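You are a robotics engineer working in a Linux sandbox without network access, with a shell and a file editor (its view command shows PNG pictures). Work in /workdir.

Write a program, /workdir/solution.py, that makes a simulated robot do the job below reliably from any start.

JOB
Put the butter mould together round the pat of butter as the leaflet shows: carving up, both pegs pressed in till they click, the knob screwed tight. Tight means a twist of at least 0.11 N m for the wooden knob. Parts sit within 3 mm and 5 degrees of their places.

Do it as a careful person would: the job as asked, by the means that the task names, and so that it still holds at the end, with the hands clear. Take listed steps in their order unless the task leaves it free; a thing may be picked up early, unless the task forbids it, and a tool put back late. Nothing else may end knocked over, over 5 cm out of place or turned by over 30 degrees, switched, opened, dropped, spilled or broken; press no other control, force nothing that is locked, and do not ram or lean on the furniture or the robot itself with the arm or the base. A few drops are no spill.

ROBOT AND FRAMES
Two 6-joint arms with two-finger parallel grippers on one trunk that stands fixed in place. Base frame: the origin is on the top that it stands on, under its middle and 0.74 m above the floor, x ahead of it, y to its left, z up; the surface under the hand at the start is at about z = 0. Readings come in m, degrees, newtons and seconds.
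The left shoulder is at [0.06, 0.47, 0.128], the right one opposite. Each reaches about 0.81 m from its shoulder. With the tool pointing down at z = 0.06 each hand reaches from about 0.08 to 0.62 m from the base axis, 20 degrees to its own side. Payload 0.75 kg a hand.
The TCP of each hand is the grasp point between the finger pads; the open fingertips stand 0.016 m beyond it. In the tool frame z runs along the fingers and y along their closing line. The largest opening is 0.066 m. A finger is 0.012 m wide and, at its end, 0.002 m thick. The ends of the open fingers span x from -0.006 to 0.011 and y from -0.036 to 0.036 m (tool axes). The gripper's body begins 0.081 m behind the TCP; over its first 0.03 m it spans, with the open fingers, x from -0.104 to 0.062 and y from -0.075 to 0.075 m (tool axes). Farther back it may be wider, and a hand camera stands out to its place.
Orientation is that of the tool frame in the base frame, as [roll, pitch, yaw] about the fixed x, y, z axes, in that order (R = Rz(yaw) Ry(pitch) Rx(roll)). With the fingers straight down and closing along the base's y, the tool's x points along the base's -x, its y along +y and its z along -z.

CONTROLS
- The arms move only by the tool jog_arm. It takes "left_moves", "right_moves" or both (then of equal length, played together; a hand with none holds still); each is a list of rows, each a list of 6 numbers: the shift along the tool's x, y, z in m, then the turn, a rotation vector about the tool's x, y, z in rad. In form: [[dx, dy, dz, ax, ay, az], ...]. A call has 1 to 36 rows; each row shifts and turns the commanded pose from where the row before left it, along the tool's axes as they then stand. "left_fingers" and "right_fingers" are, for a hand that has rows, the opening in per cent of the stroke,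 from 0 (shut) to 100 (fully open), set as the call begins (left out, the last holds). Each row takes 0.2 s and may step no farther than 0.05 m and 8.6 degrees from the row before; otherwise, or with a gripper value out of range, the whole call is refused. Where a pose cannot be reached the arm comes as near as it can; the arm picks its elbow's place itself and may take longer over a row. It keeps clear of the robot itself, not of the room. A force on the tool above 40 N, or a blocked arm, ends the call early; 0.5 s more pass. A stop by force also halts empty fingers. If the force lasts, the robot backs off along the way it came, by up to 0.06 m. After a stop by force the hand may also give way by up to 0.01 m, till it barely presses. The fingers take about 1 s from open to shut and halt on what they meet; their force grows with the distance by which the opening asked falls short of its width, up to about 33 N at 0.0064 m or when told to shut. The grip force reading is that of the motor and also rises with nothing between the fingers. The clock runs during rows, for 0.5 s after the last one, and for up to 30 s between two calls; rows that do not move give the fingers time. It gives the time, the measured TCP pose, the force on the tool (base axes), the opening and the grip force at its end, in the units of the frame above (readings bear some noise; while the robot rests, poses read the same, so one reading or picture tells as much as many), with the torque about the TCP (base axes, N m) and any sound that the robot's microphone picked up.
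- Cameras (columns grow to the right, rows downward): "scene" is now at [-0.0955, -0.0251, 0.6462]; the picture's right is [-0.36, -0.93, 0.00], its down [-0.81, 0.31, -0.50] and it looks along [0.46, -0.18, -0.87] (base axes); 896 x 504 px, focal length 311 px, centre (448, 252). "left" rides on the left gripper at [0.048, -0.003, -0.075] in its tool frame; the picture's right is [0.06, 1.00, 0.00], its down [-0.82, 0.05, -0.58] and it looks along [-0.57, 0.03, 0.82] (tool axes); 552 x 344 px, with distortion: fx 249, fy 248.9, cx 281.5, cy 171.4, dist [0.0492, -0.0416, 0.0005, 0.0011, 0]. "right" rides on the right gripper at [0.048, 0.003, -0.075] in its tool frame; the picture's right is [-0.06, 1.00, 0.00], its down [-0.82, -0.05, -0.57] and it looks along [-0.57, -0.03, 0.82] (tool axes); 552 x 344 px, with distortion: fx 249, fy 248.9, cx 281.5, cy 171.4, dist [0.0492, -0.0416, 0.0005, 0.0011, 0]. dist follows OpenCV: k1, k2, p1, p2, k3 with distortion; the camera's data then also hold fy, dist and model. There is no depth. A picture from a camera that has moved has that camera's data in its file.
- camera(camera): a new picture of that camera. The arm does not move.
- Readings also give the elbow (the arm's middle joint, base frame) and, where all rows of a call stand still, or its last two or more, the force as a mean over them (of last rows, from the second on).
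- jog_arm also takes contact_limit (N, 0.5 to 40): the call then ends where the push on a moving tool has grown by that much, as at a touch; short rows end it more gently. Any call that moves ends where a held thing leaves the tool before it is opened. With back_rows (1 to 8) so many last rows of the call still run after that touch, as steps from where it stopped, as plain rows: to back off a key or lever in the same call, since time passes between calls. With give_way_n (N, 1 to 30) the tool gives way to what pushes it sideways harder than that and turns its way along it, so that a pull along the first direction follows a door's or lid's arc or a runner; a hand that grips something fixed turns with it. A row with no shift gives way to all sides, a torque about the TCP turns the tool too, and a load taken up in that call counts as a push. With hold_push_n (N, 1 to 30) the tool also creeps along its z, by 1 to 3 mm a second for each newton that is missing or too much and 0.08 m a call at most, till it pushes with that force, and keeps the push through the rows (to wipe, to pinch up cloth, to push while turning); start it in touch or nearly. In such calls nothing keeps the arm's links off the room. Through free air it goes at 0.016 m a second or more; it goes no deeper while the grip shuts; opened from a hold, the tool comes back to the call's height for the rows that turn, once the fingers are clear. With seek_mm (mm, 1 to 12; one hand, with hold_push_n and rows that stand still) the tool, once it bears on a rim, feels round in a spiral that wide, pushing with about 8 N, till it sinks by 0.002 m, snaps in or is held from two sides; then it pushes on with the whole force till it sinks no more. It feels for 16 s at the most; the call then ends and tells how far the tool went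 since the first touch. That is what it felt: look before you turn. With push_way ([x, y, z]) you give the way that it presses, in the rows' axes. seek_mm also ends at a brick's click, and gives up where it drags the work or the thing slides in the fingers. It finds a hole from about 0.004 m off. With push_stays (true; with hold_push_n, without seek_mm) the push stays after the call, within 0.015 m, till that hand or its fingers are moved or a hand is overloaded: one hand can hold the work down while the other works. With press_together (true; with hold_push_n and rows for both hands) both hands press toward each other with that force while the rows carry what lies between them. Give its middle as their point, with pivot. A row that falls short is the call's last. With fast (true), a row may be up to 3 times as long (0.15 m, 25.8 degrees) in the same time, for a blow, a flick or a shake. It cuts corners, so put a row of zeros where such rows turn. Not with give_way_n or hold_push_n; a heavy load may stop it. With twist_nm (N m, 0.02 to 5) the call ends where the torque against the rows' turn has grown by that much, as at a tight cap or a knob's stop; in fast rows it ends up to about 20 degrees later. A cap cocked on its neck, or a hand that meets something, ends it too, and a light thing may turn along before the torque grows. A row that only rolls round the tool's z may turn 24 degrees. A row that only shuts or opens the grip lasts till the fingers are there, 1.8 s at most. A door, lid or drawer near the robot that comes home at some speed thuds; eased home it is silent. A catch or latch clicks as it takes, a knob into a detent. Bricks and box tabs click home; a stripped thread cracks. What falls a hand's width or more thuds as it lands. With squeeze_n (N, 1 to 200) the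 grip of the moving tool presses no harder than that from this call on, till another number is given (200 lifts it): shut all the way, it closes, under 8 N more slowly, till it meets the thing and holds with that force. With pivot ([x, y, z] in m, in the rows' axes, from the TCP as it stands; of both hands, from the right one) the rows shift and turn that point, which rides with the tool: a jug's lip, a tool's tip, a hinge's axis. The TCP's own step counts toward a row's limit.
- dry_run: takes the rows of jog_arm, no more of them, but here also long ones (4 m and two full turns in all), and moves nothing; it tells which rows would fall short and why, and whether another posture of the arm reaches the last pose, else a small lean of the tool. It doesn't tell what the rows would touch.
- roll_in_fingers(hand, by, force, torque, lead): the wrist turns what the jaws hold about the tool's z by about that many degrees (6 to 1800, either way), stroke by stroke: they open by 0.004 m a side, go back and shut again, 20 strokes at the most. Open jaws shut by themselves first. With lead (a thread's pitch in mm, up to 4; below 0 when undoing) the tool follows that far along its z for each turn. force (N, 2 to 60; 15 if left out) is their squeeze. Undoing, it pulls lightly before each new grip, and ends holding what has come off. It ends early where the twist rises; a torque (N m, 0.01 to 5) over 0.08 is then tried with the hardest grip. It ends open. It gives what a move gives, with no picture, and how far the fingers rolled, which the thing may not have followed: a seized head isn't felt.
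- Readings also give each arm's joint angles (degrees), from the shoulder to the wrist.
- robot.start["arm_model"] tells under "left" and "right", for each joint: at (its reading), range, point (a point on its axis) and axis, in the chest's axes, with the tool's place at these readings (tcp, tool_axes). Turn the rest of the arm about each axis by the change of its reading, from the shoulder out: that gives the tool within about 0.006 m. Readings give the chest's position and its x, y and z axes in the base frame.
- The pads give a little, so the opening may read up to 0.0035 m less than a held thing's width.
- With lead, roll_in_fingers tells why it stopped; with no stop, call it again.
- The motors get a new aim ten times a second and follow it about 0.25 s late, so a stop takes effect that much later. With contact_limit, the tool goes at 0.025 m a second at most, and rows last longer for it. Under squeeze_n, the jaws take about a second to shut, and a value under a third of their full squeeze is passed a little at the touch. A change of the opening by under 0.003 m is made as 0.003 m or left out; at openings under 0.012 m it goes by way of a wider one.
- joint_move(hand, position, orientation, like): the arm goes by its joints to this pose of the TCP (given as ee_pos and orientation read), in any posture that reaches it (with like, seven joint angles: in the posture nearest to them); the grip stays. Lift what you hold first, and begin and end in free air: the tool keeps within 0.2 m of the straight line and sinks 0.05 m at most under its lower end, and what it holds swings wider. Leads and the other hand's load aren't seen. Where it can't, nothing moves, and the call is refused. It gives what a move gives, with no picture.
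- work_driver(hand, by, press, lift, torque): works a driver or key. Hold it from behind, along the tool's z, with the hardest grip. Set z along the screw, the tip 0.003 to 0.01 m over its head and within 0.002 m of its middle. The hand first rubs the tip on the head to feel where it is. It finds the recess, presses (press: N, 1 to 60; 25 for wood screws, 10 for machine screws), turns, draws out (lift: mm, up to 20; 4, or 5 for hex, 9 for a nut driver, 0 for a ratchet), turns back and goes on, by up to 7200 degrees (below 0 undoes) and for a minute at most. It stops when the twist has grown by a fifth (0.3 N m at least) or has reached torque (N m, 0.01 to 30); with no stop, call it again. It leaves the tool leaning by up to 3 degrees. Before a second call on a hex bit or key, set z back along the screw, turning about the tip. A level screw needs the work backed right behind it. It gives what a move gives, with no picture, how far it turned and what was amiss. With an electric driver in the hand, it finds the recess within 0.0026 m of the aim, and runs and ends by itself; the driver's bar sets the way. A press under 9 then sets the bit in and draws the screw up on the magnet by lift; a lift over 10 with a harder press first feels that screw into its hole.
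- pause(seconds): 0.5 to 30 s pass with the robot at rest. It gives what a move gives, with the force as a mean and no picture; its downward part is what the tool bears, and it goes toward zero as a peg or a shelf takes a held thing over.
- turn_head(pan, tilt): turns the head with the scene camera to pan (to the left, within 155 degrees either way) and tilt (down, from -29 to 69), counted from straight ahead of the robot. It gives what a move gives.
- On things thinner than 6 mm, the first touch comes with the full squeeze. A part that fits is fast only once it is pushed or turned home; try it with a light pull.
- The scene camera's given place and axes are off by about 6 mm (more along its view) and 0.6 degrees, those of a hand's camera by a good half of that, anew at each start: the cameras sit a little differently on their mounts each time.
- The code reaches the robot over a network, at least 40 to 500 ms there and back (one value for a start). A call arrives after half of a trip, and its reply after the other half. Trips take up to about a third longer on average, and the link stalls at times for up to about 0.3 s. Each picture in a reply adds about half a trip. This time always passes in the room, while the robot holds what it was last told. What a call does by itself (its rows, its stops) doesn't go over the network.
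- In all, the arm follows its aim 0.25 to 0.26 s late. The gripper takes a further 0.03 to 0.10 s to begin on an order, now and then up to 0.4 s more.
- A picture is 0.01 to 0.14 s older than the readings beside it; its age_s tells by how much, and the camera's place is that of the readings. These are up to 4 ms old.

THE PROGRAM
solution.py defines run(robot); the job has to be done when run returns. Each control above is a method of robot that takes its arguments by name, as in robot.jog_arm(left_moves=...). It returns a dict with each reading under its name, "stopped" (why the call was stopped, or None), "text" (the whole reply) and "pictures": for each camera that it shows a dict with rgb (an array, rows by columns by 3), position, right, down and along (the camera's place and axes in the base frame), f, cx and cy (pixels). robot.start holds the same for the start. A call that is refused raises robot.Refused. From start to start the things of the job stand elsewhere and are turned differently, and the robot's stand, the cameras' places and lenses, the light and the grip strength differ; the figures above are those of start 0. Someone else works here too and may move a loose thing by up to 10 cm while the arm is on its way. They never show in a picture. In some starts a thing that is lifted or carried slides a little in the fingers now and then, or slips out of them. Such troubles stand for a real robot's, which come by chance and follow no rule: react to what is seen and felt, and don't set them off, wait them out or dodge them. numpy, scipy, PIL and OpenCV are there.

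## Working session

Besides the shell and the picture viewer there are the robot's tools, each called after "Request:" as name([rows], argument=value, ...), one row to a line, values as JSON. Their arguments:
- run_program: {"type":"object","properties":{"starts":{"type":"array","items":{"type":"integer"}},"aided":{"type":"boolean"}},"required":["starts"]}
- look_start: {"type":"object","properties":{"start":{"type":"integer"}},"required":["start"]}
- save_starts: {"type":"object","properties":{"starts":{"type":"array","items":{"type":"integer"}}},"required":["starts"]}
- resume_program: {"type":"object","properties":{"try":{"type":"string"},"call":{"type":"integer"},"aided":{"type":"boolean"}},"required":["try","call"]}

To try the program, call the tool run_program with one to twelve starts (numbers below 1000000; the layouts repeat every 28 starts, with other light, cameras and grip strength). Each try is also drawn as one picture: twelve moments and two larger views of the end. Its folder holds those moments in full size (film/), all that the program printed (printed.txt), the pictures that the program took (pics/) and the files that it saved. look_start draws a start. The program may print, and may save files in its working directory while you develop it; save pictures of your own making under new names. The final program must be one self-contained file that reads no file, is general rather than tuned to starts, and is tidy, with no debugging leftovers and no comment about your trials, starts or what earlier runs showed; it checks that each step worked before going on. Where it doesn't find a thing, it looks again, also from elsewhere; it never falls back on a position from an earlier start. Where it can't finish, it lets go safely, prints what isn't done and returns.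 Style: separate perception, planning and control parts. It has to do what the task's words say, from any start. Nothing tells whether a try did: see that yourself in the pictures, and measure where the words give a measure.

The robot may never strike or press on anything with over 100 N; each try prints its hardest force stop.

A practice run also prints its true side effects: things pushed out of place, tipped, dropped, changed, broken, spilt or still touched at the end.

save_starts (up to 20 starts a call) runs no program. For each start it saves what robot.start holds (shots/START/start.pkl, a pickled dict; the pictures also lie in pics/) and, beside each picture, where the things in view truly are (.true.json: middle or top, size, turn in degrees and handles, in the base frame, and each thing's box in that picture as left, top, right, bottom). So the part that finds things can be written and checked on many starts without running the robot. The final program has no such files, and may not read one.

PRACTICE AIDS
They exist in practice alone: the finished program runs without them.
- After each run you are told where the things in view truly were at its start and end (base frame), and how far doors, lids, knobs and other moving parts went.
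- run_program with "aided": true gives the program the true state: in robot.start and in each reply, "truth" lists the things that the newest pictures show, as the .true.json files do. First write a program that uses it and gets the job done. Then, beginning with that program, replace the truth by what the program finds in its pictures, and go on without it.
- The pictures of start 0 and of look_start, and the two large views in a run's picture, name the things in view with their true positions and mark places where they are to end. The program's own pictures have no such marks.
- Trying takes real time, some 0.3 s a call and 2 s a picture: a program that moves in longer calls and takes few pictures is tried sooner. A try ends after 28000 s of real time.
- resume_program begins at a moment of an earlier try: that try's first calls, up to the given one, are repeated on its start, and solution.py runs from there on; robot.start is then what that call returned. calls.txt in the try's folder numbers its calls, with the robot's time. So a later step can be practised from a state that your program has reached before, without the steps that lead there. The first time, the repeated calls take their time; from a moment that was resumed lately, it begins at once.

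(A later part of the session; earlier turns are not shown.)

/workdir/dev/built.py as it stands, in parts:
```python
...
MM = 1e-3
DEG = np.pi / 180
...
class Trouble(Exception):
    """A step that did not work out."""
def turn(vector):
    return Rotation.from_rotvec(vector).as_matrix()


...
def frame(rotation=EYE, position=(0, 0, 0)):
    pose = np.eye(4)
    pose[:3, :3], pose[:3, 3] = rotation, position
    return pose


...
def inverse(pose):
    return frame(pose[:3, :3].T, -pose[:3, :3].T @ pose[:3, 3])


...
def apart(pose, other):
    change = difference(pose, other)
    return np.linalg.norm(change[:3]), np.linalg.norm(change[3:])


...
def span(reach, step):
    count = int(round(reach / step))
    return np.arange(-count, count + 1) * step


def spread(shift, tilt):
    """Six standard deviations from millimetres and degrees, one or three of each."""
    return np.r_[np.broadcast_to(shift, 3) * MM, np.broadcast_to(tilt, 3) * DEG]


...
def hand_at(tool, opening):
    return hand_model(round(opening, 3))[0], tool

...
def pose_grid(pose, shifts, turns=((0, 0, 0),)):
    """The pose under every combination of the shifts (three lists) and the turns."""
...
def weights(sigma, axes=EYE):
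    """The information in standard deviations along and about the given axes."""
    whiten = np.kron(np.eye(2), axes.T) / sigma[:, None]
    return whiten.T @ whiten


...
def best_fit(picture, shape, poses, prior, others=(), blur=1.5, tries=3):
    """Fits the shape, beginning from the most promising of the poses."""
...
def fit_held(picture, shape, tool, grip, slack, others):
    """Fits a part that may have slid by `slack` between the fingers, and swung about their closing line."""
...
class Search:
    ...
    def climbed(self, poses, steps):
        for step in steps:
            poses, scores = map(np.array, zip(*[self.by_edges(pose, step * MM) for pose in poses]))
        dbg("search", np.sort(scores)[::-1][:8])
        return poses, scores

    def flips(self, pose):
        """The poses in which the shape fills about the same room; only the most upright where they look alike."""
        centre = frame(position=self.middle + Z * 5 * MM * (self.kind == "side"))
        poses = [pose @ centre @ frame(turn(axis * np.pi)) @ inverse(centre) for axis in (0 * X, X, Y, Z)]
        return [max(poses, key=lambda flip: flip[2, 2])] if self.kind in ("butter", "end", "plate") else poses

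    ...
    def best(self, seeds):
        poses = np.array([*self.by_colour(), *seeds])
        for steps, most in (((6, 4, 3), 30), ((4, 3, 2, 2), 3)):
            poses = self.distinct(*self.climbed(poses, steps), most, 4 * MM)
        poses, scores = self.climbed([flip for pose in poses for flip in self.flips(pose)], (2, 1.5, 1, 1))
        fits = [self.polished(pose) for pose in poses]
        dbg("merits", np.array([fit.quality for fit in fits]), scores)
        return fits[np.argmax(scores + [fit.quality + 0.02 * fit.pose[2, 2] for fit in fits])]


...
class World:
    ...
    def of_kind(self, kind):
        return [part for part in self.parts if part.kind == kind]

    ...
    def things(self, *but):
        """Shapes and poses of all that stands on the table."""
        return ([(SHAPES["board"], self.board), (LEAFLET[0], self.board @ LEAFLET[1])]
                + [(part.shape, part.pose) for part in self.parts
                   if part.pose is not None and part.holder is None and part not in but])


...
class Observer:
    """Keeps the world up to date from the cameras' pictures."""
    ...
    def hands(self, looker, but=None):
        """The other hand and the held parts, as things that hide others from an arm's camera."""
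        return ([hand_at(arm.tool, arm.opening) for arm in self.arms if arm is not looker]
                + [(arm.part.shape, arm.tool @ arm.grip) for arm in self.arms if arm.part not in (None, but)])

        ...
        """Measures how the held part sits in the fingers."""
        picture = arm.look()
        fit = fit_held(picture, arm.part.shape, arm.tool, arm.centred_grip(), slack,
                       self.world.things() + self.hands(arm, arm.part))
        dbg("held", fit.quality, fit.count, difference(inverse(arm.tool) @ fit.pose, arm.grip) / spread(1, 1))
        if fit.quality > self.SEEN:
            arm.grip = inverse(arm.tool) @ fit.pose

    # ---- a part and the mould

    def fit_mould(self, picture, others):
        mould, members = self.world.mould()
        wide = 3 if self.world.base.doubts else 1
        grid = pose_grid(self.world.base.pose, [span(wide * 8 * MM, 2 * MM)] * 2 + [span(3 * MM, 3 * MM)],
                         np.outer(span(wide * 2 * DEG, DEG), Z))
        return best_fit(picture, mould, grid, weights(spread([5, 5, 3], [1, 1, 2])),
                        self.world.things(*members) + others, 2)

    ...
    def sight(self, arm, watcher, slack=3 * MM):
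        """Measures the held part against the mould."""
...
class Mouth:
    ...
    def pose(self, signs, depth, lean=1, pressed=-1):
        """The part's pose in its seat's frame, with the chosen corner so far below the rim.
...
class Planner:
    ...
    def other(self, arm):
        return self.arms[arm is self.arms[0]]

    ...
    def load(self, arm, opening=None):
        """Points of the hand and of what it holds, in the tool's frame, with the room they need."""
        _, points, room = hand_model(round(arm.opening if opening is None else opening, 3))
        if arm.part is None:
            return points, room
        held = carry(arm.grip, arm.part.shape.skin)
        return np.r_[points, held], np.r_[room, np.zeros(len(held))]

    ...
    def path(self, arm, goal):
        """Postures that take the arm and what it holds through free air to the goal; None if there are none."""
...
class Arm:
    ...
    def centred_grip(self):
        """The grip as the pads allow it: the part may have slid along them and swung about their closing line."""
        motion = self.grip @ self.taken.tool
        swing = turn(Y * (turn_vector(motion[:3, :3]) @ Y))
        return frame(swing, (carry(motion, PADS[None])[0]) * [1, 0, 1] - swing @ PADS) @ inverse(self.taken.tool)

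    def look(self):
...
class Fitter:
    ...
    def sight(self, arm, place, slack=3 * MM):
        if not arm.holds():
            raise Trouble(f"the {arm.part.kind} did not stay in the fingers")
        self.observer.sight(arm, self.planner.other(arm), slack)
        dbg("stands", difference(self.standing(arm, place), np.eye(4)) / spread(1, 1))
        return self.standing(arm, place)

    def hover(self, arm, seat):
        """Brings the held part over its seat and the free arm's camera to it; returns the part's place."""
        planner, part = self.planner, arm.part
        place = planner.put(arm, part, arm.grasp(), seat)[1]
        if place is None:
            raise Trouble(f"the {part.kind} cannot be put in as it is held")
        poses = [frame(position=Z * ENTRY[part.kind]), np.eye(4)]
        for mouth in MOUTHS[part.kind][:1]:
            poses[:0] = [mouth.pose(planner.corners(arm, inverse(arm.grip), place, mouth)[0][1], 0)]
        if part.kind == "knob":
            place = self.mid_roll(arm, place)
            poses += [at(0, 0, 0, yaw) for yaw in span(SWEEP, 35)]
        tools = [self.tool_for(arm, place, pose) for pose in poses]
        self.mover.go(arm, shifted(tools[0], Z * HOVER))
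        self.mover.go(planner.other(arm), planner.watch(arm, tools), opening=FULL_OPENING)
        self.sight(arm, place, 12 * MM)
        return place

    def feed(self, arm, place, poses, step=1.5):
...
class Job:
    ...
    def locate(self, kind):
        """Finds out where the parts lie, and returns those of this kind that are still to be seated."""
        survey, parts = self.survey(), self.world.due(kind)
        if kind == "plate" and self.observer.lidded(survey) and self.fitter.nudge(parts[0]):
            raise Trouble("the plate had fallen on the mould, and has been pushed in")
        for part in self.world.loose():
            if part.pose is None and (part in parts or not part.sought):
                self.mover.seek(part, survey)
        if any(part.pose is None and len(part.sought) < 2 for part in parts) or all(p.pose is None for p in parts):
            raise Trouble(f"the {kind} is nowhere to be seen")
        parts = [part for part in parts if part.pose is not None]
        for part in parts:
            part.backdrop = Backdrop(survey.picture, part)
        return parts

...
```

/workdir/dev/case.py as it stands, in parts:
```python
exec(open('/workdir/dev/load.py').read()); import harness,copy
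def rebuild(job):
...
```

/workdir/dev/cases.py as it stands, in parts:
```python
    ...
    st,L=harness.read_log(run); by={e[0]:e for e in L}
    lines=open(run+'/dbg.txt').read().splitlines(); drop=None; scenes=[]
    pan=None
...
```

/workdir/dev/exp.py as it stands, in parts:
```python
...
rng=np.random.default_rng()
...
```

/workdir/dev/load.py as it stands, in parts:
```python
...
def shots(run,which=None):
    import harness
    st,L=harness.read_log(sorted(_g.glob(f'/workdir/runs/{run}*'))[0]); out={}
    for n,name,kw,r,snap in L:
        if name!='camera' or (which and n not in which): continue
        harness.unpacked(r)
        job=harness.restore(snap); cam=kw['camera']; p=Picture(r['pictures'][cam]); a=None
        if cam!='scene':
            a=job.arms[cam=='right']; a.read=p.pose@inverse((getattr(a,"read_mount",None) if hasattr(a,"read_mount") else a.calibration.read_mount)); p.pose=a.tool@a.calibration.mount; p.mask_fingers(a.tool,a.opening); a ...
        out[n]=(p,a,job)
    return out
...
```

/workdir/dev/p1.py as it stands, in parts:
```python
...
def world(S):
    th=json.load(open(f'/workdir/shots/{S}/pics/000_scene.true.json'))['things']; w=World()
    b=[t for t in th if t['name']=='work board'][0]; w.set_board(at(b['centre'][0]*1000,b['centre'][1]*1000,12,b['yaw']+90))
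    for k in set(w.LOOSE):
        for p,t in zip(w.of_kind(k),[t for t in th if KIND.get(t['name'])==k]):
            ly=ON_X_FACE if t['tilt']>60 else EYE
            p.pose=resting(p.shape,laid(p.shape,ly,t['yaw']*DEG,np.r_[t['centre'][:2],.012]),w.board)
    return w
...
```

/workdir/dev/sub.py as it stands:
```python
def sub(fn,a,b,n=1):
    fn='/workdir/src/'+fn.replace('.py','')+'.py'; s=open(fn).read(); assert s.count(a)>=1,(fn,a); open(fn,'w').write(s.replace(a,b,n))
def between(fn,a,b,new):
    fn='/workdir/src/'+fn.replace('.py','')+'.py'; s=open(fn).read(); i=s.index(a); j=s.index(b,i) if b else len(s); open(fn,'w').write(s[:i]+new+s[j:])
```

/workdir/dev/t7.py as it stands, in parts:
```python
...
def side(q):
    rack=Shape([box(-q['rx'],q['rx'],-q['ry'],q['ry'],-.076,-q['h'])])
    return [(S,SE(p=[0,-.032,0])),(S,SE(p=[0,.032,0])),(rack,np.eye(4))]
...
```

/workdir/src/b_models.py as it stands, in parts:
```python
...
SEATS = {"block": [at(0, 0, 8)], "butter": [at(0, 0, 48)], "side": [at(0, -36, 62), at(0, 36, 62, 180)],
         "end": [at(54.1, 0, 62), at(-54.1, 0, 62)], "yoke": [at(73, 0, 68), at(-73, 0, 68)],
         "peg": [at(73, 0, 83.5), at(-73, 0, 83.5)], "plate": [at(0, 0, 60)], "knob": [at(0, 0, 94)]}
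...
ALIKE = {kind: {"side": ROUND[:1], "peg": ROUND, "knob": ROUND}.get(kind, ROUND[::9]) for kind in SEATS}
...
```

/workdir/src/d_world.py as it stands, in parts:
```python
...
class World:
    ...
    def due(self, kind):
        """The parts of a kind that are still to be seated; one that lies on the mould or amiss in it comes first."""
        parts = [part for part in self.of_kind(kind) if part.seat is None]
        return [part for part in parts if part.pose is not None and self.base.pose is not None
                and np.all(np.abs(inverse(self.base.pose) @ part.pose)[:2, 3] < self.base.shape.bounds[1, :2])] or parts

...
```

```bash
cd /workdir && grep -n '"end"' src/b_models.py; cat > /tmp/t40.py <<'E'
exec(open('/workdir/dev/load.py').read()); import harness,built,re
def dbg(*a): pass
ON=frame(position=-Z*27.5*MM)@frame(turn(X*np.pi/2))@frame(position=Z*31*MM)
for run in sys.argv[1:]:
  for d in sorted(_g.glob(f'/workdir/runs/{run}*')):
    lines=[l for l in open(d+'/dbg.txt') if ' SEATED end' in l]
    calls=[int(l.split()[0]) for l in lines]
    if not calls: continue
    sh=shots(os.path.basename(d),[c-k for c in calls for k in (0,1)])
    for c,l in zip(calls,lines):
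        if c not in sh or c-1 not in sh: continue
        job=sh[c-1][2]; w=job.world; ob=job.observer
        cand=[p for p in w.of_kind('end') if p.pose is not None and p.holder is None]
        best=min(((apart(inverse(w.base.pose)@p.pose,s@al)[0]+(p.seat is not None)*.02,i,j,k) for i,p in enumerate(cand) for j,s in enumerate(SEATS['end']) for k,al in enumerate(ALIKE['end'])))
        part=cand[best[1]]; place=SEATS['end'][best[2]]@ALIKE['end'][best[3]]
        out=[]
        for n in (c-1,c):
            pic,a,jb=sh[n]; looker=job.arms[a.name=='right']; hands=ob.hands(looker)
            mould=ob.fit_mould(pic,hands+[(part.shape,w.base.pose@place)])
            base=mould.pose if mould.quality>ob.SEEN else w.base.pose
            r=[]
            for wrong in (np.eye(4),ON):
                grid=pose_grid(base@place@wrong,[span(3*MM,1.5*MM)]*2+[span(6*MM,1.5*MM)+3*MM] if wrong is not ON else [span(3*MM,1.5*MM)]*3)
                f=best_fit(pic,part.shape,grid,weights(spread([2,2,3],2)),w.things(part)+hands)
                r.append((f.quality,f.count))
            out.append(r)
        out=np.array(out)
        gain=(out[:,1,0]-out[:,0,0])
        print(os.path.basename(d),c,' '.join(f'{q:.2f}/{int(n)}' for q,n in out.reshape(-1,2)),'gain',gain,round(gain.sum(),2),l.split('] [')[-1].strip(),flush=True)
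E
python /tmp/t40.py 066_start192 066_start187 066_start14 2>&1 | grep -v "^   "
```

```text
167:    "end": Shape([box(-4, 4, -34.5, 34.5, -62, 0)]),
189:           "knob": DARK_WOOD, "block": PALE_WOOD, "side": PALE_WOOD, "end": PALE_WOOD, "peg": PALE_WOOD}
193:          "end": [at(-85, -161, 62, -90), at(-85, -209, 62, -90)],
198:         "end": [at(54.1, 0, 62), at(-54.1, 0, 62)], "yoke": [at(73, 0, 68), at(-73, 0, 68)],
204:HELD_BY = {"block": "butter", "butter": "side", "side": "end", "end": "yoke", "yoke": "peg"}
208:LYING = {"yoke": [EYE, ON_X_FACE], "side": [ON_Y_FACE, ON_Y_FACE.T], "end": [ON_X_FACE], "peg": [ON_X_FACE]}
066_start192 352 0.98/120 0.63/119 0.78/97 0.51/111 gain [-0.35 -0.27] -0.62 0.25 0.32 0.82]
066_start192 482 0.84/86 0.75/104 0.00/0 0.00/0 gain [-0.09  0.  ] -0.09 0.43 1.49 0.7 ]
066_start192 558 0.85/84 0.78/79 0.58/84 0.58/76 gain [-0.07 -0.01] -0.08 1.18 4.2  7.33]
066_start192 562 0.80/146 0.64/200 0.75/121 0.76/115 gain [-0.16  0.01] -0.15 1.09 1.09 7.61]
066_start192 635 0.89/145 0.90/154 0.85/110 0.88/107 gain [0.01 0.03] 0.04 0.46 2.98 6.86]
066_start192 639 0.90/126 0.80/134 0.84/111 0.92/107 gain [-0.1   0.08] -0.02 2.24 2.72 8.65]
066_start192 758 0.72/132 0.79/133 0.00/0 0.00/0 gain [0.07 0.  ] 0.07 0.29 1.27 0.25]
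066_start192 781 0.90/161 0.89/138 0.74/101 0.79/109 gain [-0.    0.04] 0.04 0.37 2.08 3.61]
066_start192 787 0.89/126 0.82/138 0.00/0 0.00/0 gain [-0.07  0.  ] -0.07 4.07 3.8  3.96]
066_start192 797 0.00/0 0.00/0 0.00/0 0.00/0 gain [0. 0.] 0.0 0.85 0.66 1.47]
066_start192 893 0.80/86 0.76/79 0.65/130 0.81/119 gain [-0.04  0.15] 0.11 1.2  1.47 7.88]
066_start192 897 0.75/147 0.71/155 0.78/130 0.85/124 gain [-0.05  0.07] 0.03 1.18 0.41 6.44]
066_start192 956 0.81/96 0.77/91 0.81/100 0.93/91 gain [-0.03  0.12] 0.09 2.3  5.36 7.42]
066_start192 960 0.86/88 0.83/126 0.70/89 0.53/104 gain [-0.03 -0.17] -0.2 1.9 6.5 1.2]
066_start187 326 0.97/95 0.75/93 0.86/87 0.70/138 gain [-0.22 -0.17] -0.39 0.37 2.17 2.57]
066_start187 429 0.94/89 0.80/100 0.00/0 0.00/0 gain [-0.14  0.  ] -0.14 0.75 0.64 0.89]
066_start187 481 0.80/45 0.91/41 0.68/139 0.51/145 gain [ 0.12 -0.16] -0.05 0.45 0.84 7.9 ]
066_start187 485 0.92/100 0.97/93 0.71/138 0.51/143 gain [ 0.04 -0.21] -0.16 0.25 0.87 7.59]
066_start187 538 0.83/109 0.73/134 0.95/97 0.87/92 gain [-0.1  -0.09] -0.19 0.31 0.55 2.23]
066_start140 323 0.97/95 0.65/91 0.73/97 0.66/114 gain [-0.31 -0.06] -0.38 0.43 0.66 0.79]
066_start140 425 0.75/92 0.58/119 0.54/88 0.58/104 gain [-0.16  0.03] -0.13 0.37 0.93 1.27]
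066_start143 306 0.89/126 0.77/108 0.65/105 0.48/108 gain [-0.12 -0.17] -0.29 0.66 0.63 0.88]
066_start143 354 0.92/93 0.72/135 0.85/168 0.57/146 gain [-0.21 -0.29] -0.49 0.16 1.15 0.39]
066_start143 438 0.93/136 0.83/136 0.00/0 0.00/0 gain [-0.1  0. ] -0.1 0.14 1.17 0.64]
066_start143 446 0.00/0 0.00/0 0.00/0 0.00/0 gain [0. 0.] 0.0 0.19 1.14 0.05]
066_start145 257 0.95/90 0.69/93 0.65/87 0.48/97 gain [-0.26 -0.18] -0.43 0.29 1.09 0.67]
066_start145 302 0.96/95 0.79/93 0.77/132 0.52/144 gain [-0.17 -0.25] -0.42 0.41 0.15 0.61]
066_start145 383 0.98/86 0.85/103 0.00/0 0.00/0 gain [-0.13  0.  ] -0.13 1.57 1.14 1.29]
```

```bash
cd /workdir && awk '$1>=326 && $1<=540' runs/066_start187/dbg.txt | grep -E "ROUTE|FOUND|SEATED|MISHAP|DROP|held|grip|spot|merits|polished|sunk" | cut -c1-160; grep -n "def fit_held" -A22 src/c_perception.py; grep -n "class Part" -A26 src/d_world.py
```

```text
326 SEATED end [ 0.26 -2.14 -1.69  1.43 -0.3  -0.19] [0.37 2.17 2.57]
332 ROUTE end 0.93 right -1.00 False
335 spot end 0.61 186 [-4.46 -3.54  0.58  1.87 -0.04 11.38]
335 ROUTE end 1.75 right -1.00 False
338 spot end 0.42 142 [ 4.77  3.81  0.43  1.94 -0.52 -4.78]
341 spot end 0.38 138 [ 7.47 -0.78  1.07  1.51 -0.93  1.59]
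343 spot end 0.73 175 [ 0.8   0.4  -0.75  0.19  0.22 -0.15]
349 held 0.64 71 [-3.6   0.02  3.81 -0.01  2.85  0.16]
356 grip [ 1.91 -0.09  4.66  1.17 -4.84 -0.01]
360 DROPPED end [ 260.69 -127.76  180.75]
360 MISHAP dropped on purpose
389 polished 0.78/40 0.91/210 0.90/92 0.95/29 0.98/98 [ 266.74 -126.29   55.6 ] [-0.79  0.61 -0.01]
389 polished 0.85/37 0.39/115 0.74/105 0.81/26 0.59/108 [ 236.26 -150.61   77.  ] [-0.79  0.03  0.61]
389 polished 0.85/45 0.90/210 0.96/96 0.76/50 0.98/98 [ 266.84 -126.57   56.02] [-0.79  0.61 -0.  ]
389 merits [0.87 0.58 0.88] [0.27 0.22 0.22]
389 FOUND end 0.87 [ 266.74 -126.29   55.6 ] [-0.79  0.61 -0.01]
389 ROUTE end 33.7 right 0.00 left -0.64 False
392 spot end 0.91 187 [ 0.06  0.2  -0.33  0.   -0.39 -0.12]
395 spot end 0.75 168 [-0.6   0.26 -0.78 -0.93  0.46  1.07]
397 spot end 0.83 83 [-0.18 -0.23  0.18 -0.21 -0.3   0.14]
401 held 0.91 95 [-1.2  -0.3   1.23 -0.27 -0.11 -0.28]
401 MISHAP the end cannot be passed on
404 ROUTE end 30.81 right -0.01 left -0.77 False
408 held 0.94 93 [ 0.11  0.   -0.17 -0.    0.77  0.03]
411 spot end 0.83 148 [ 3.78 -5.27  0.54  1.54  1.25  1.1 ]
413 spot end 0.92 214 [-0.98 -1.    0.28 -0.18  0.45 -0.57]
421 held 0.9 73 [-1.09 -0.81 -2.68  0.14  0.18  0.38]
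429 SEATED end [ 0.72  0.64 -0.6  -0.46  0.17 -0.04] [0.75 0.64 0.89]
437 grip [ 1.96  0.18 -1.28 -0.35 -0.89  0.06]
440 grip [ 0.07 -0.04 -0.36  0.17  0.01  0.02]
445 grip [-0.24  0.02  0.48  0.64  0.09 -0.04]
445 sunk 3.85 of 5.0
448 grip [ 0.84  0.03 -1.19  0.68  4.62 -1.5 ]
448 sunk -0.91 of 14.0
452 grip [-1.6  -0.15  0.94 -0.96  0.55  1.51]
459 grip [-0.31  0.02  0.53  0.01  0.18  0.02]
459 sunk 3.38 of 5.4
462 grip [ 0.63 -0.08  1.14  0.46  6.83 -0.49]
462 sunk -0.85 of 14.0
466 grip [-0.81  0.02  0.05 -0.99  0.38  0.65]
472 grip [ 0.32  0.04  0.13  0.11  0.32 -0.02]
472 sunk 3.86 of 5.4
475 grip [ 0.36 -0.02 -0.16  0.37 -1.34 -0.19]
475 sunk 16.07 of 14.0
481 SEATED end [-0.44  0.83  7.58 -0.37 -1.36 -0.02] [0.45 0.84 7.9 ]
485 SEATED end [ 0.21  0.87  7.47 -0.1  -0.97  0.05] [0.25 0.87 7.59]
485 MISHAP the end does not sit in its place
494 ROUTE end 0.68 right -1.00 False
497 spot end 0.75 104 [-0.33 -0.92 -2.5  -0.02  0.53  0.07]
500 spot end 0.83 103 [-0.44  0.19  0.44 -0.04 -0.11 -0.13]
502 spot end 0.81 105 [-0.23 -0.09  1.62 -0.01 -0.62 -0.01]
506 held 0.85 67 [ 2.77  0.24 -0.72  0.22 -2.33 -0.01]
512 grip [-3.38 -0.17  0.37  0.52  3.88  0.48]
515 grip [ 1.4   0.01 -0.11  0.21 -1.01 -0.15]
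520 grip [-0.13  0.14 -0.25  0.22  1.   -0.24]
520 sunk 0.87 of 5.0
524 grip [-1.63 -0.15  0.82 -0.1   0.75  0.38]
529 grip [ 0.7   0.23 -1.58 -0.33 -0.33 -0.49]
529 sunk 3.58 of 5.4
532 grip [-0.2  -0.16  1.49 -0.74  0.62  0.49]
532 sunk 15.64 of 14.0
538 SEATED end [-0.29 -0.55 -1.96  0.44 -0.   -0.03] [0.31 0.55 2.23]
283:def fit_held(picture, shape, tool, grip, slack, others):
284-    """Fits a part that may have slid by `slack` between the fingers, and swung about their closing line."""
285-    prior, pads, fits = grip_prior(tool, tool @ grip, spread([4, 2, 4], [1, 5, 1])), frame(position=PADS), []
286-    for reach in [3 * MM, slack][:1 + (slack > 3 * MM)]:
287-        step = max(reach / 6, MM)
288-        shifts = pose_grid(np.eye(4), [span(reach, step), span(2 * MM, 2 * MM), span(reach, step)],
289-                           np.outer(span(reach / MM * 1.5 * DEG, step / MM * DEG), Y))
290-        fits.append(best_fit(picture, shape, tool @ pads @ shifts @ inverse(pads) @ grip, prior, others,
291-                             max(1.2, step / MM), 4))
292-        if fits[0].quality > 0.85:
293-            break
294-    return max(fits, key=lambda fit: fit.quality)
295-
296-
297-def fuse(poses, priors, views):
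298-    """The poses of some things that best suit their priors and their fits in the pictures of several cameras.
299-
300-    A view holds a fit for each thing, and how far its camera's pose may be off, as seen at the first thing.
301-    """
302-    blocks = np.eye(6 * (len(poses) + len(views))).reshape(-1, 6, 6 * (len(poses) + len(views)))
303-    rows = [(block, np.zeros(6), prior) for block, prior in zip(blocks, priors + [weights(s) for _, s in views])]
304-    steady = len(rows)
305-    for (fits, _), camera in zip(views, blocks[len(poses):]):
3:class Part:
4-    """What is known of a part: where it is, and whether it is in a hand, in its seat or propped up by a rack or so."""
5-
6-    def __init__(self, kind, pose=None, propped=False):
7-        self.kind, self.shape, self.pose, self.propped = kind, SHAPES[kind], pose, propped
8-        self.seat = self.holder = self.backdrop = self.last = None
9-        self.doubts, self.leeway, self.failed, self.sought = 0, 0, [], []
10-
11-    def lose(self, last):
12-        """Notes that the part has to be sought, and where it was last."""
13-        self.doubts, self.last = 2, last
14-
15-    def failures(self, arm, grasp):
16-        """How often this arm has failed to get the part with a like grasp."""
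17-        return sum(one is arm and apart(other.tool, grasp.tool)[1] < 25 * DEG for one, other in self.failed)
18-
19-
20-class World:
21-    """The things on the table as last seen."""
22-
23-    LOOSE = ("base", "butter", "plate", "block", "yoke", "yoke", "knob")
24-
25-    def __init__(self):
26-        self.forget()
27-
28-    def forget(self):
29-        self.board, self.tight, self.jostled = None, False, False
```

```bash
cd /workdir && cat > /tmp/t41.py <<'E'
exec(open('/workdir/dev/load.py').read()); import harness,built,re
def dbg(*a): pass
Q=frame(position=-Z*31*MM)@frame(turn(X*np.pi/2))@frame(position=Z*31*MM)
for run in sys.argv[1:]:
  for d in sorted(_g.glob(f'/workdir/runs/{run}*')):
    L=open(d+'/dbg.txt').read().split('\n'); kind=None; calls=[]; fresh=False
    for l in L:
        w=l.split()
        if len(w)<3: continue
        if w[1]=='ROUTE': kind=w[2]
        if kind=='end' and w[1]=='held': calls.append([int(w[0])])
        if w[1]=='watch': fresh=True
        if kind=='end' and w[1]=='grip' and fresh: calls.append([int(w[0])-1,int(w[0])]); fresh=False
    if not calls: continue
    sh=shots(os.path.basename(d),[c for cs in calls for c in cs])
    for cs in calls:
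        out=[]
        for n in cs:
            pic,a,job=sh[n]; arm=next((b for b in job.arms if b.part and b.part.holder is b),None)
            if arm is None: continue
            tool,grip=arm.tool,arm.centred_grip()
            hand=[] if a is arm else [hand_at(tool,arm.opening)]
            r=[]
            for g in (grip,grip@Q):
                f=fit_held(pic,arm.part.shape,tool,g,8*MM,job.world.things()+hand); r.append((f.quality,f.count))
            out.append(r)
        out=np.array(out)
        if not len(out): continue
        gain=(out[:,1,0]-out[:,0,0])
        print(os.path.basename(d),cs,' '.join(f'{q:.2f}/{int(n)}' for q,n in out.reshape(-1,2)),'gain',gain,round(gain.sum(),2),flush=True)
E
python /tmp/t41.py 066_start192 066_start187 066_start14 2>&1 | grep -v "^   "
```

```text
066_start192 [329] 0.84/114 0.83/124 gain [-0.01] -0.01
066_start192 [334, 335] 0.84/116 0.85/109 0.88/208 0.64/213 gain [ 0.   -0.24] -0.23
066_start192 [372] 0.89/97 0.83/102 gain [-0.06] -0.06
066_start192 [378, 379] 0.82/85 0.79/59 0.89/191 0.68/198 gain [-0.03 -0.21] -0.24
066_start192 [474] 0.78/58 0.86/73 gain [0.08] 0.08
066_start192 [487, 488] 0.81/67 0.76/73 0.34/139 0.89/123 gain [-0.05  0.55] 0.5
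066_start192 [584] 0.76/72 0.94/66 gain [0.19] 0.19
066_start192 [589, 590] 0.74/109 0.85/69 0.60/176 0.72/177 gain [0.1  0.13] 0.23
066_start192 [661] 0.78/74 0.94/67 gain [0.16] 0.16
066_start192 [667, 668] 0.72/109 0.82/67 0.45/220 0.59/198 gain [0.1  0.14] 0.24
066_start192 [763, 764] 0.75/171 0.87/124 0.58/118 0.82/134 gain [0.12 0.24] 0.37
066_start192 [815] 0.84/69 0.97/70 gain [0.13] 0.13
066_start192 [820, 821] 0.75/101 0.82/62 0.62/137 0.85/145 gain [0.07 0.23] 0.3
066_start192 [920] 0.79/70 0.88/54 gain [0.09] 0.09
066_start192 [925, 926] 0.76/102 0.91/65 0.59/178 0.77/183 gain [0.14 0.18] 0.33
066_start187 [223] 0.84/103 0.77/62 gain [-0.07] -0.07
066_start187 [229, 230] 0.94/103 0.86/93 0.97/154 0.70/152 gain [-0.08 -0.27] -0.35
066_start187 [276] 0.86/107 0.85/92 gain [-0.] -0.0
066_start187 [299, 300] 0.83/81 0.80/59 0.90/190 0.67/196 gain [-0.03 -0.23] -0.26
066_start187 [349] 0.78/80 0.78/59 gain [-0.] -0.0
066_start187 [355, 356] 0.67/72 0.74/63 0.83/153 0.48/146 gain [ 0.07 -0.35] -0.28
066_start187 [401] 0.91/95 0.67/194 gain [-0.25] -0.25
066_start187 [408] 0.94/93 0.64/138 gain [-0.3] -0.3
066_start187 [421] 0.90/73 0.89/81 gain [-0.01] -0.01
066_start187 [436, 437] 0.92/80 0.90/75 0.77/172 0.51/179 gain [-0.02 -0.26] -0.27
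066_start187 [506] 0.85/67 0.74/59 gain [-0.12] -0.12
066_start187 [511, 512] 0.81/103 0.75/68 0.85/133 0.52/129 gain [-0.06 -0.34] -0.4
066_start140 [220] 0.87/69 0.85/58 gain [-0.01] -0.01
066_start140 [225, 226] 0.74/67 0.75/57 0.95/166 0.68/171 gain [ 0.01 -0.27] -0.26
066_start140 [271] 0.88/67 0.83/62 gain [-0.04] -0.04
066_start140 [296, 297] 0.78/67 0.79/56 0.96/169 0.68/173 gain [ 0.01 -0.28] -0.27
066_start140 [383] 0.80/195 0.51/196 gain [-0.29] -0.29
066_start140 [389] 0.83/194 0.59/196 gain [-0.25] -0.25
066_start140 [402] 0.89/95 0.86/71 gain [-0.03] -0.03
066_start140 [407, 408] 0.77/131 0.76/113 0.87/154 0.65/163 gain [-0.01 -0.21] -0.22
066_start143 [282] 0.90/99 0.86/91 gain [-0.04] -0.04
066_start143 [287, 288] 0.88/63 0.81/92 0.93/195 0.67/196 gain [-0.07 -0.27] -0.33
066_start143 [327] 0.80/80 0.74/69 gain [-0.06] -0.06
066_start143 [333, 334] 0.91/71 0.75/43 0.85/154 0.57/142 gain [-0.16 -0.28] -0.44
066_start145 [234] 0.85/67 0.81/53 gain [-0.04] -0.04
066_start145 [239, 240] 0.91/63 0.89/53 0.92/201 0.66/201 gain [-0.01 -0.26] -0.27
066_start145 [276] 0.79/65 0.74/55 gain [-0.05] -0.05
066_start145 [282, 283] 0.87/65 0.79/59 0.81/170 0.52/181 gain [-0.08 -0.29] -0.38
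```

```bash
cd /workdir && grep -n "def grasp\b\|def grasp(" -A8 src/g_arm.py; grep -n "def centred_grip" -A10 src/g_arm.py; grep -n "def holds" -A8 src/g_arm.py; sed -n 186,215p src/b_models.py
```

```text
56:    def grasp(self):
57-        return Grasp(inverse(self.grip), self.taken.width)
58-
59-    def centred_grip(self):
60-        """The grip as the pads allow it: the part may have slid along them and swung about their closing line."""
61-        motion = self.grip @ self.taken.tool
62-        swing = turn(Y * (turn_vector(motion[:3, :3]) @ Y))
63-        return frame(swing, (carry(motion, PADS[None])[0]) * [1, 0, 1] - swing @ PADS) @ inverse(self.taken.tool)
64-
59:    def centred_grip(self):
60-        """The grip as the pads allow it: the part may have slid along them and swung about their closing line."""
61-        motion = self.grip @ self.taken.tool
62-        swing = turn(Y * (turn_vector(motion[:3, :3]) @ Y))
63-        return frame(swing, (carry(motion, PADS[None])[0]) * [1, 0, 1] - swing @ PADS) @ inverse(self.taken.tool)
64-
65-    def look(self):
66-        picture = Picture(self.robot.camera(camera=self.name)["pictures"][self.name])
67-        read = picture.pose @ inverse(self.read_mount)
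68-        gap = difference(inverse(self.read) @ read, np.eye(4))
69-        if np.all(np.abs(gap) < spread(2, 0.5)):
49:    def holds(self):
50-        """Whether the fingers stand as far apart as the part that they were shut on is wide."""
51-        return self.part is not None and -4.5 * MM < self.opening - self.taken.width < 2.5 * MM
52-
53-    def clicked(self):
54-        return "snap" in self.heard or "click" in self.heard
55-
56-    def grasp(self):
57-        return Grasp(inverse(self.grip), self.taken.width)
# Log red over green, log blue over green and log green, each against the work board's.
RED_WOOD, PALE_WOOD, DARK_WOOD = (1.35, -1.16, -0.3), (0.69, -0.69, 1.1), (1.1, -0.7, -1.4)
COLOURS = {"base": RED_WOOD, "plate": RED_WOOD, "butter": (0.52, -1.44, 1.5), "yoke": DARK_WOOD,
           "knob": DARK_WOOD, "block": PALE_WOOD, "side": PALE_WOOD, "end": PALE_WOOD, "peg": PALE_WOOD}

# Where the racks hold their parts, in the work board's frame.
RACKED = {"side": [at(43, -235, 76, -90), at(107, -235, 76, -90)],
          "end": [at(-85, -161, 62, -90), at(-85, -209, 62, -90)],
          "peg": [at(85, 28, 96.5), at(85, -28, 96.5)]}

# Where the parts belong, in the base's frame and in the leaflet's order, and the turns that leave each as it is.
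SEATS = {"block": [at(0, 0, 8)], "butter": [at(0, 0, 48)], "side": [at(0, -36, 62), at(0, 36, 62, 180)],
         "end": [at(54.1, 0, 62), at(-54.1, 0, 62)], "yoke": [at(73, 0, 68), at(-73, 0, 68)],
         "peg": [at(73, 0, 83.5), at(-73, 0, 83.5)], "plate": [at(0, 0, 60)], "knob": [at(0, 0, 94)]}
ROUND = [at(0, 0, 0, yaw) for yaw in range(0, 360, 20)]
ALIKE = {kind: {"side": ROUND[:1], "peg": ROUND, "knob": ROUND}.get(kind, ROUND[::9]) for kind in SEATS}

# The later parts that keep a seated part from being knocked out of its place.
HELD_BY = {"block": "butter", "butter": "side", "side": "end", "end": "yoke", "yoke": "peg"}

# The ways in which a loose part may lie.
ON_X_FACE, ON_Y_FACE = turn(Y * 90 * DEG), turn(X * 90 * DEG)
LYING = {"yoke": [EYE, ON_X_FACE], "side": [ON_Y_FACE, ON_Y_FACE.T], "end": [ON_X_FACE], "peg": [ON_X_FACE]}

# The room that a lost part may take up round the spot where it is sought, and the work board in tiles.
SOMEWHERE = Solid([box(-110, 110, -110, 110, -40, 75)])
TILES = Solid([box(x - 15, x + 15, y - 16, y + 16, -1, 0) for x in span(135, 27) for y in span(400, 25)])

FULL_OPENING = 0.066
```

```bash
cd /workdir && cp -r src /tmp/src_bak_066 && python - <<'E'
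exec(open('/workdir/dev/sub.py').read())
sub('b_models','''# The ways in which a loose part may lie.
''','''# An end board is nearly square, and easily taken for one that is turned on to its side like this.
CROSSWISE = frame(position=-Z * 31 * MM) @ frame(turn(X * 90 * DEG)) @ frame(position=Z * 31 * MM)

# The ways in which a loose part may lie.
''')
sub('c_perception','''        poses, scores = self.climbed([flip for pose in poses for flip in self.flips(pose)], (2, 1.5, 1, 1))
''','''        poses = [*poses, *poses @ CROSSWISE] if self.kind == "end" else poses
        poses, scores = self.climbed([flip for pose in poses for flip in self.flips(pose)], (2, 1.5, 1, 1))
''')
sub('e_observer','''    # ---- a part and the mould
''','''    def crosswise(self, arm, watcher):
        """Whether the held end board shows better turned on to its side."""
        pictures, gain = [arm.look(), watcher.look()], 0
        for picture, hand in zip(pictures, ([], [hand_at(arm.tool, arm.opening)])):
            upright, turned = (fit_held(picture, arm.part.shape, arm.tool, grip, 8 * MM, self.world.things() + hand)
                               for grip in (arm.centred_grip(), arm.centred_grip() @ CROSSWISE))
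            gain += turned.quality - upright.quality
        dbg("CROSSWISE", gain)
        return gain > 0.1

    # ---- a part and the mould
''')
sub('h_job','''        self.sight(arm, place, 12 * MM)
        return place
''','''        if part.kind == "end" and part.last is not None and self.observer.crosswise(arm, planner.other(arm)):
            arm.grip, arm.taken.tool = arm.grip @ CROSSWISE, inverse(CROSSWISE) @ arm.taken.tool
            raise Trouble("the end is held on its side")
        self.sight(arm, place, 12 * MM)
        return place
''')
sub('h_job','''        parts = [part for part in parts if part.pose is not None]
        for part in parts:
            part.backdrop''','''        parts = [part for part in self.world.due(kind) if part.pose is not None]
        for part in parts:
            part.backdrop''')
E
python dev/build.py && python dev/lint.py; grep -n "def loose" -A5 src/d_world.py; cat dev/exp_drop.py; cat dev/exp_plain.py
```

```text
undefined set()
unused set()
long [] 2776
37:    def loose(self):
38-        """The parts that lie about by themselves, or may do so."""
39-        return [part for part in self.parts
40-                if part.seat is None and part.holder is None and (part.doubts or not part.propped)]
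41-
42-    def set_board(self, pose):
from built import *
import built,harness,time,pickle
from harness import save
S=spread(1,1)
RESUME=None
DROP=dict(block=.15,butter=.1,side=.4,end=.4,yoke=.35,peg=.6,plate=.4,knob=.9)
rng=np.random.default_rng()
state={'armed':False,'left':None}
jog0,fetch0,seek0=Arm.jog,Mover.fetch,Mover.seek
def jog(arm,poses,opening=None,**o):
    if state['armed'] and arm.part and opening is None and not o:
        if state['left'] is None: state['left']=rng.uniform(.02,.17)
        d=np.cumsum([apart(a,b)[0] for a,b in zip([arm.command]+poses,poses)])
        k=int(np.searchsorted(d,state['left'])); state['left']-=d[-1]
        if k<len(poses):
            state['armed']=False
            k=max(k-1,0)
            if k: jog0(arm,poses[:k])
            jog0(arm,poses[k:k+3],min(.066,arm.taken.width+.006),squeeze_n=200); arm.wait(1); jog0(arm,[arm.command],0)
            built.dbg('DROPPED',arm.part.kind,(arm.tool@arm.grip)[:3,3]*1000)
            raise Trouble('dropped on purpose')
    return jog0(arm,poses,opening,**o)
def seek(m,part,survey):
    seek0(m,part,survey)
Arm.jog=jog
def main(job):
    if not hasattr(job,'done'):
        job.persist(job.calibrate); job.done=0; save(job,'cal')
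    job.world.__dict__.setdefault('jostled',False)
    while job.world.undone() and job.done<18:
        state.update(armed=rng.random()<DROP[job.world.undone()[0]],left=None)
        job.persist(job.step); job.done+=1; save(job,f's{job.done}')
    job.clear_hands(); print('ALL DONE')
from built import *
import built,harness,time,pickle
from harness import save
S=spread(1,1)
RESUME=None
def main(job):
    if not hasattr(job,'done'):
        job.persist(job.calibrate); job.done=0; save(job,'cal')
    job.world.__dict__.setdefault('jostled',False)
    while job.world.undone() and job.done<18:
        job.persist(job.step); job.done+=1; save(job,f's{job.done}')
    job.clear_hands(); print('ALL DONE')
```

```bash
cd /workdir && sed -e "s/^DROP=.*/DROP=dict(block=.1,butter=.1,side=.2,end=.8,yoke=.2,peg=.2,plate=0,knob=.2)/" dev/exp_over.py > dev/exp.py && python - <<'E'
s=open('/workdir/dev/exp.py').read()
s=s.replace("def main(job):","""search0=Observer.search
def search(o,part,*a):
    search0(o,part,*a)
    if part.kind=='end' and part.pose is not None and rng.random()<.3:
        part.pose=max((part.pose@CROSSWISE,part.pose@inverse(CROSSWISE)),key=lambda p:p[2,2]); built.dbg('FOUND wrongly on purpose')
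Observer.search=search
def main(job):""")
open('/workdir/dev/exp.py','w').write(s); open('/workdir/dev/exp_ends.py','w').write(s)
E
```

```text
(no output)
```

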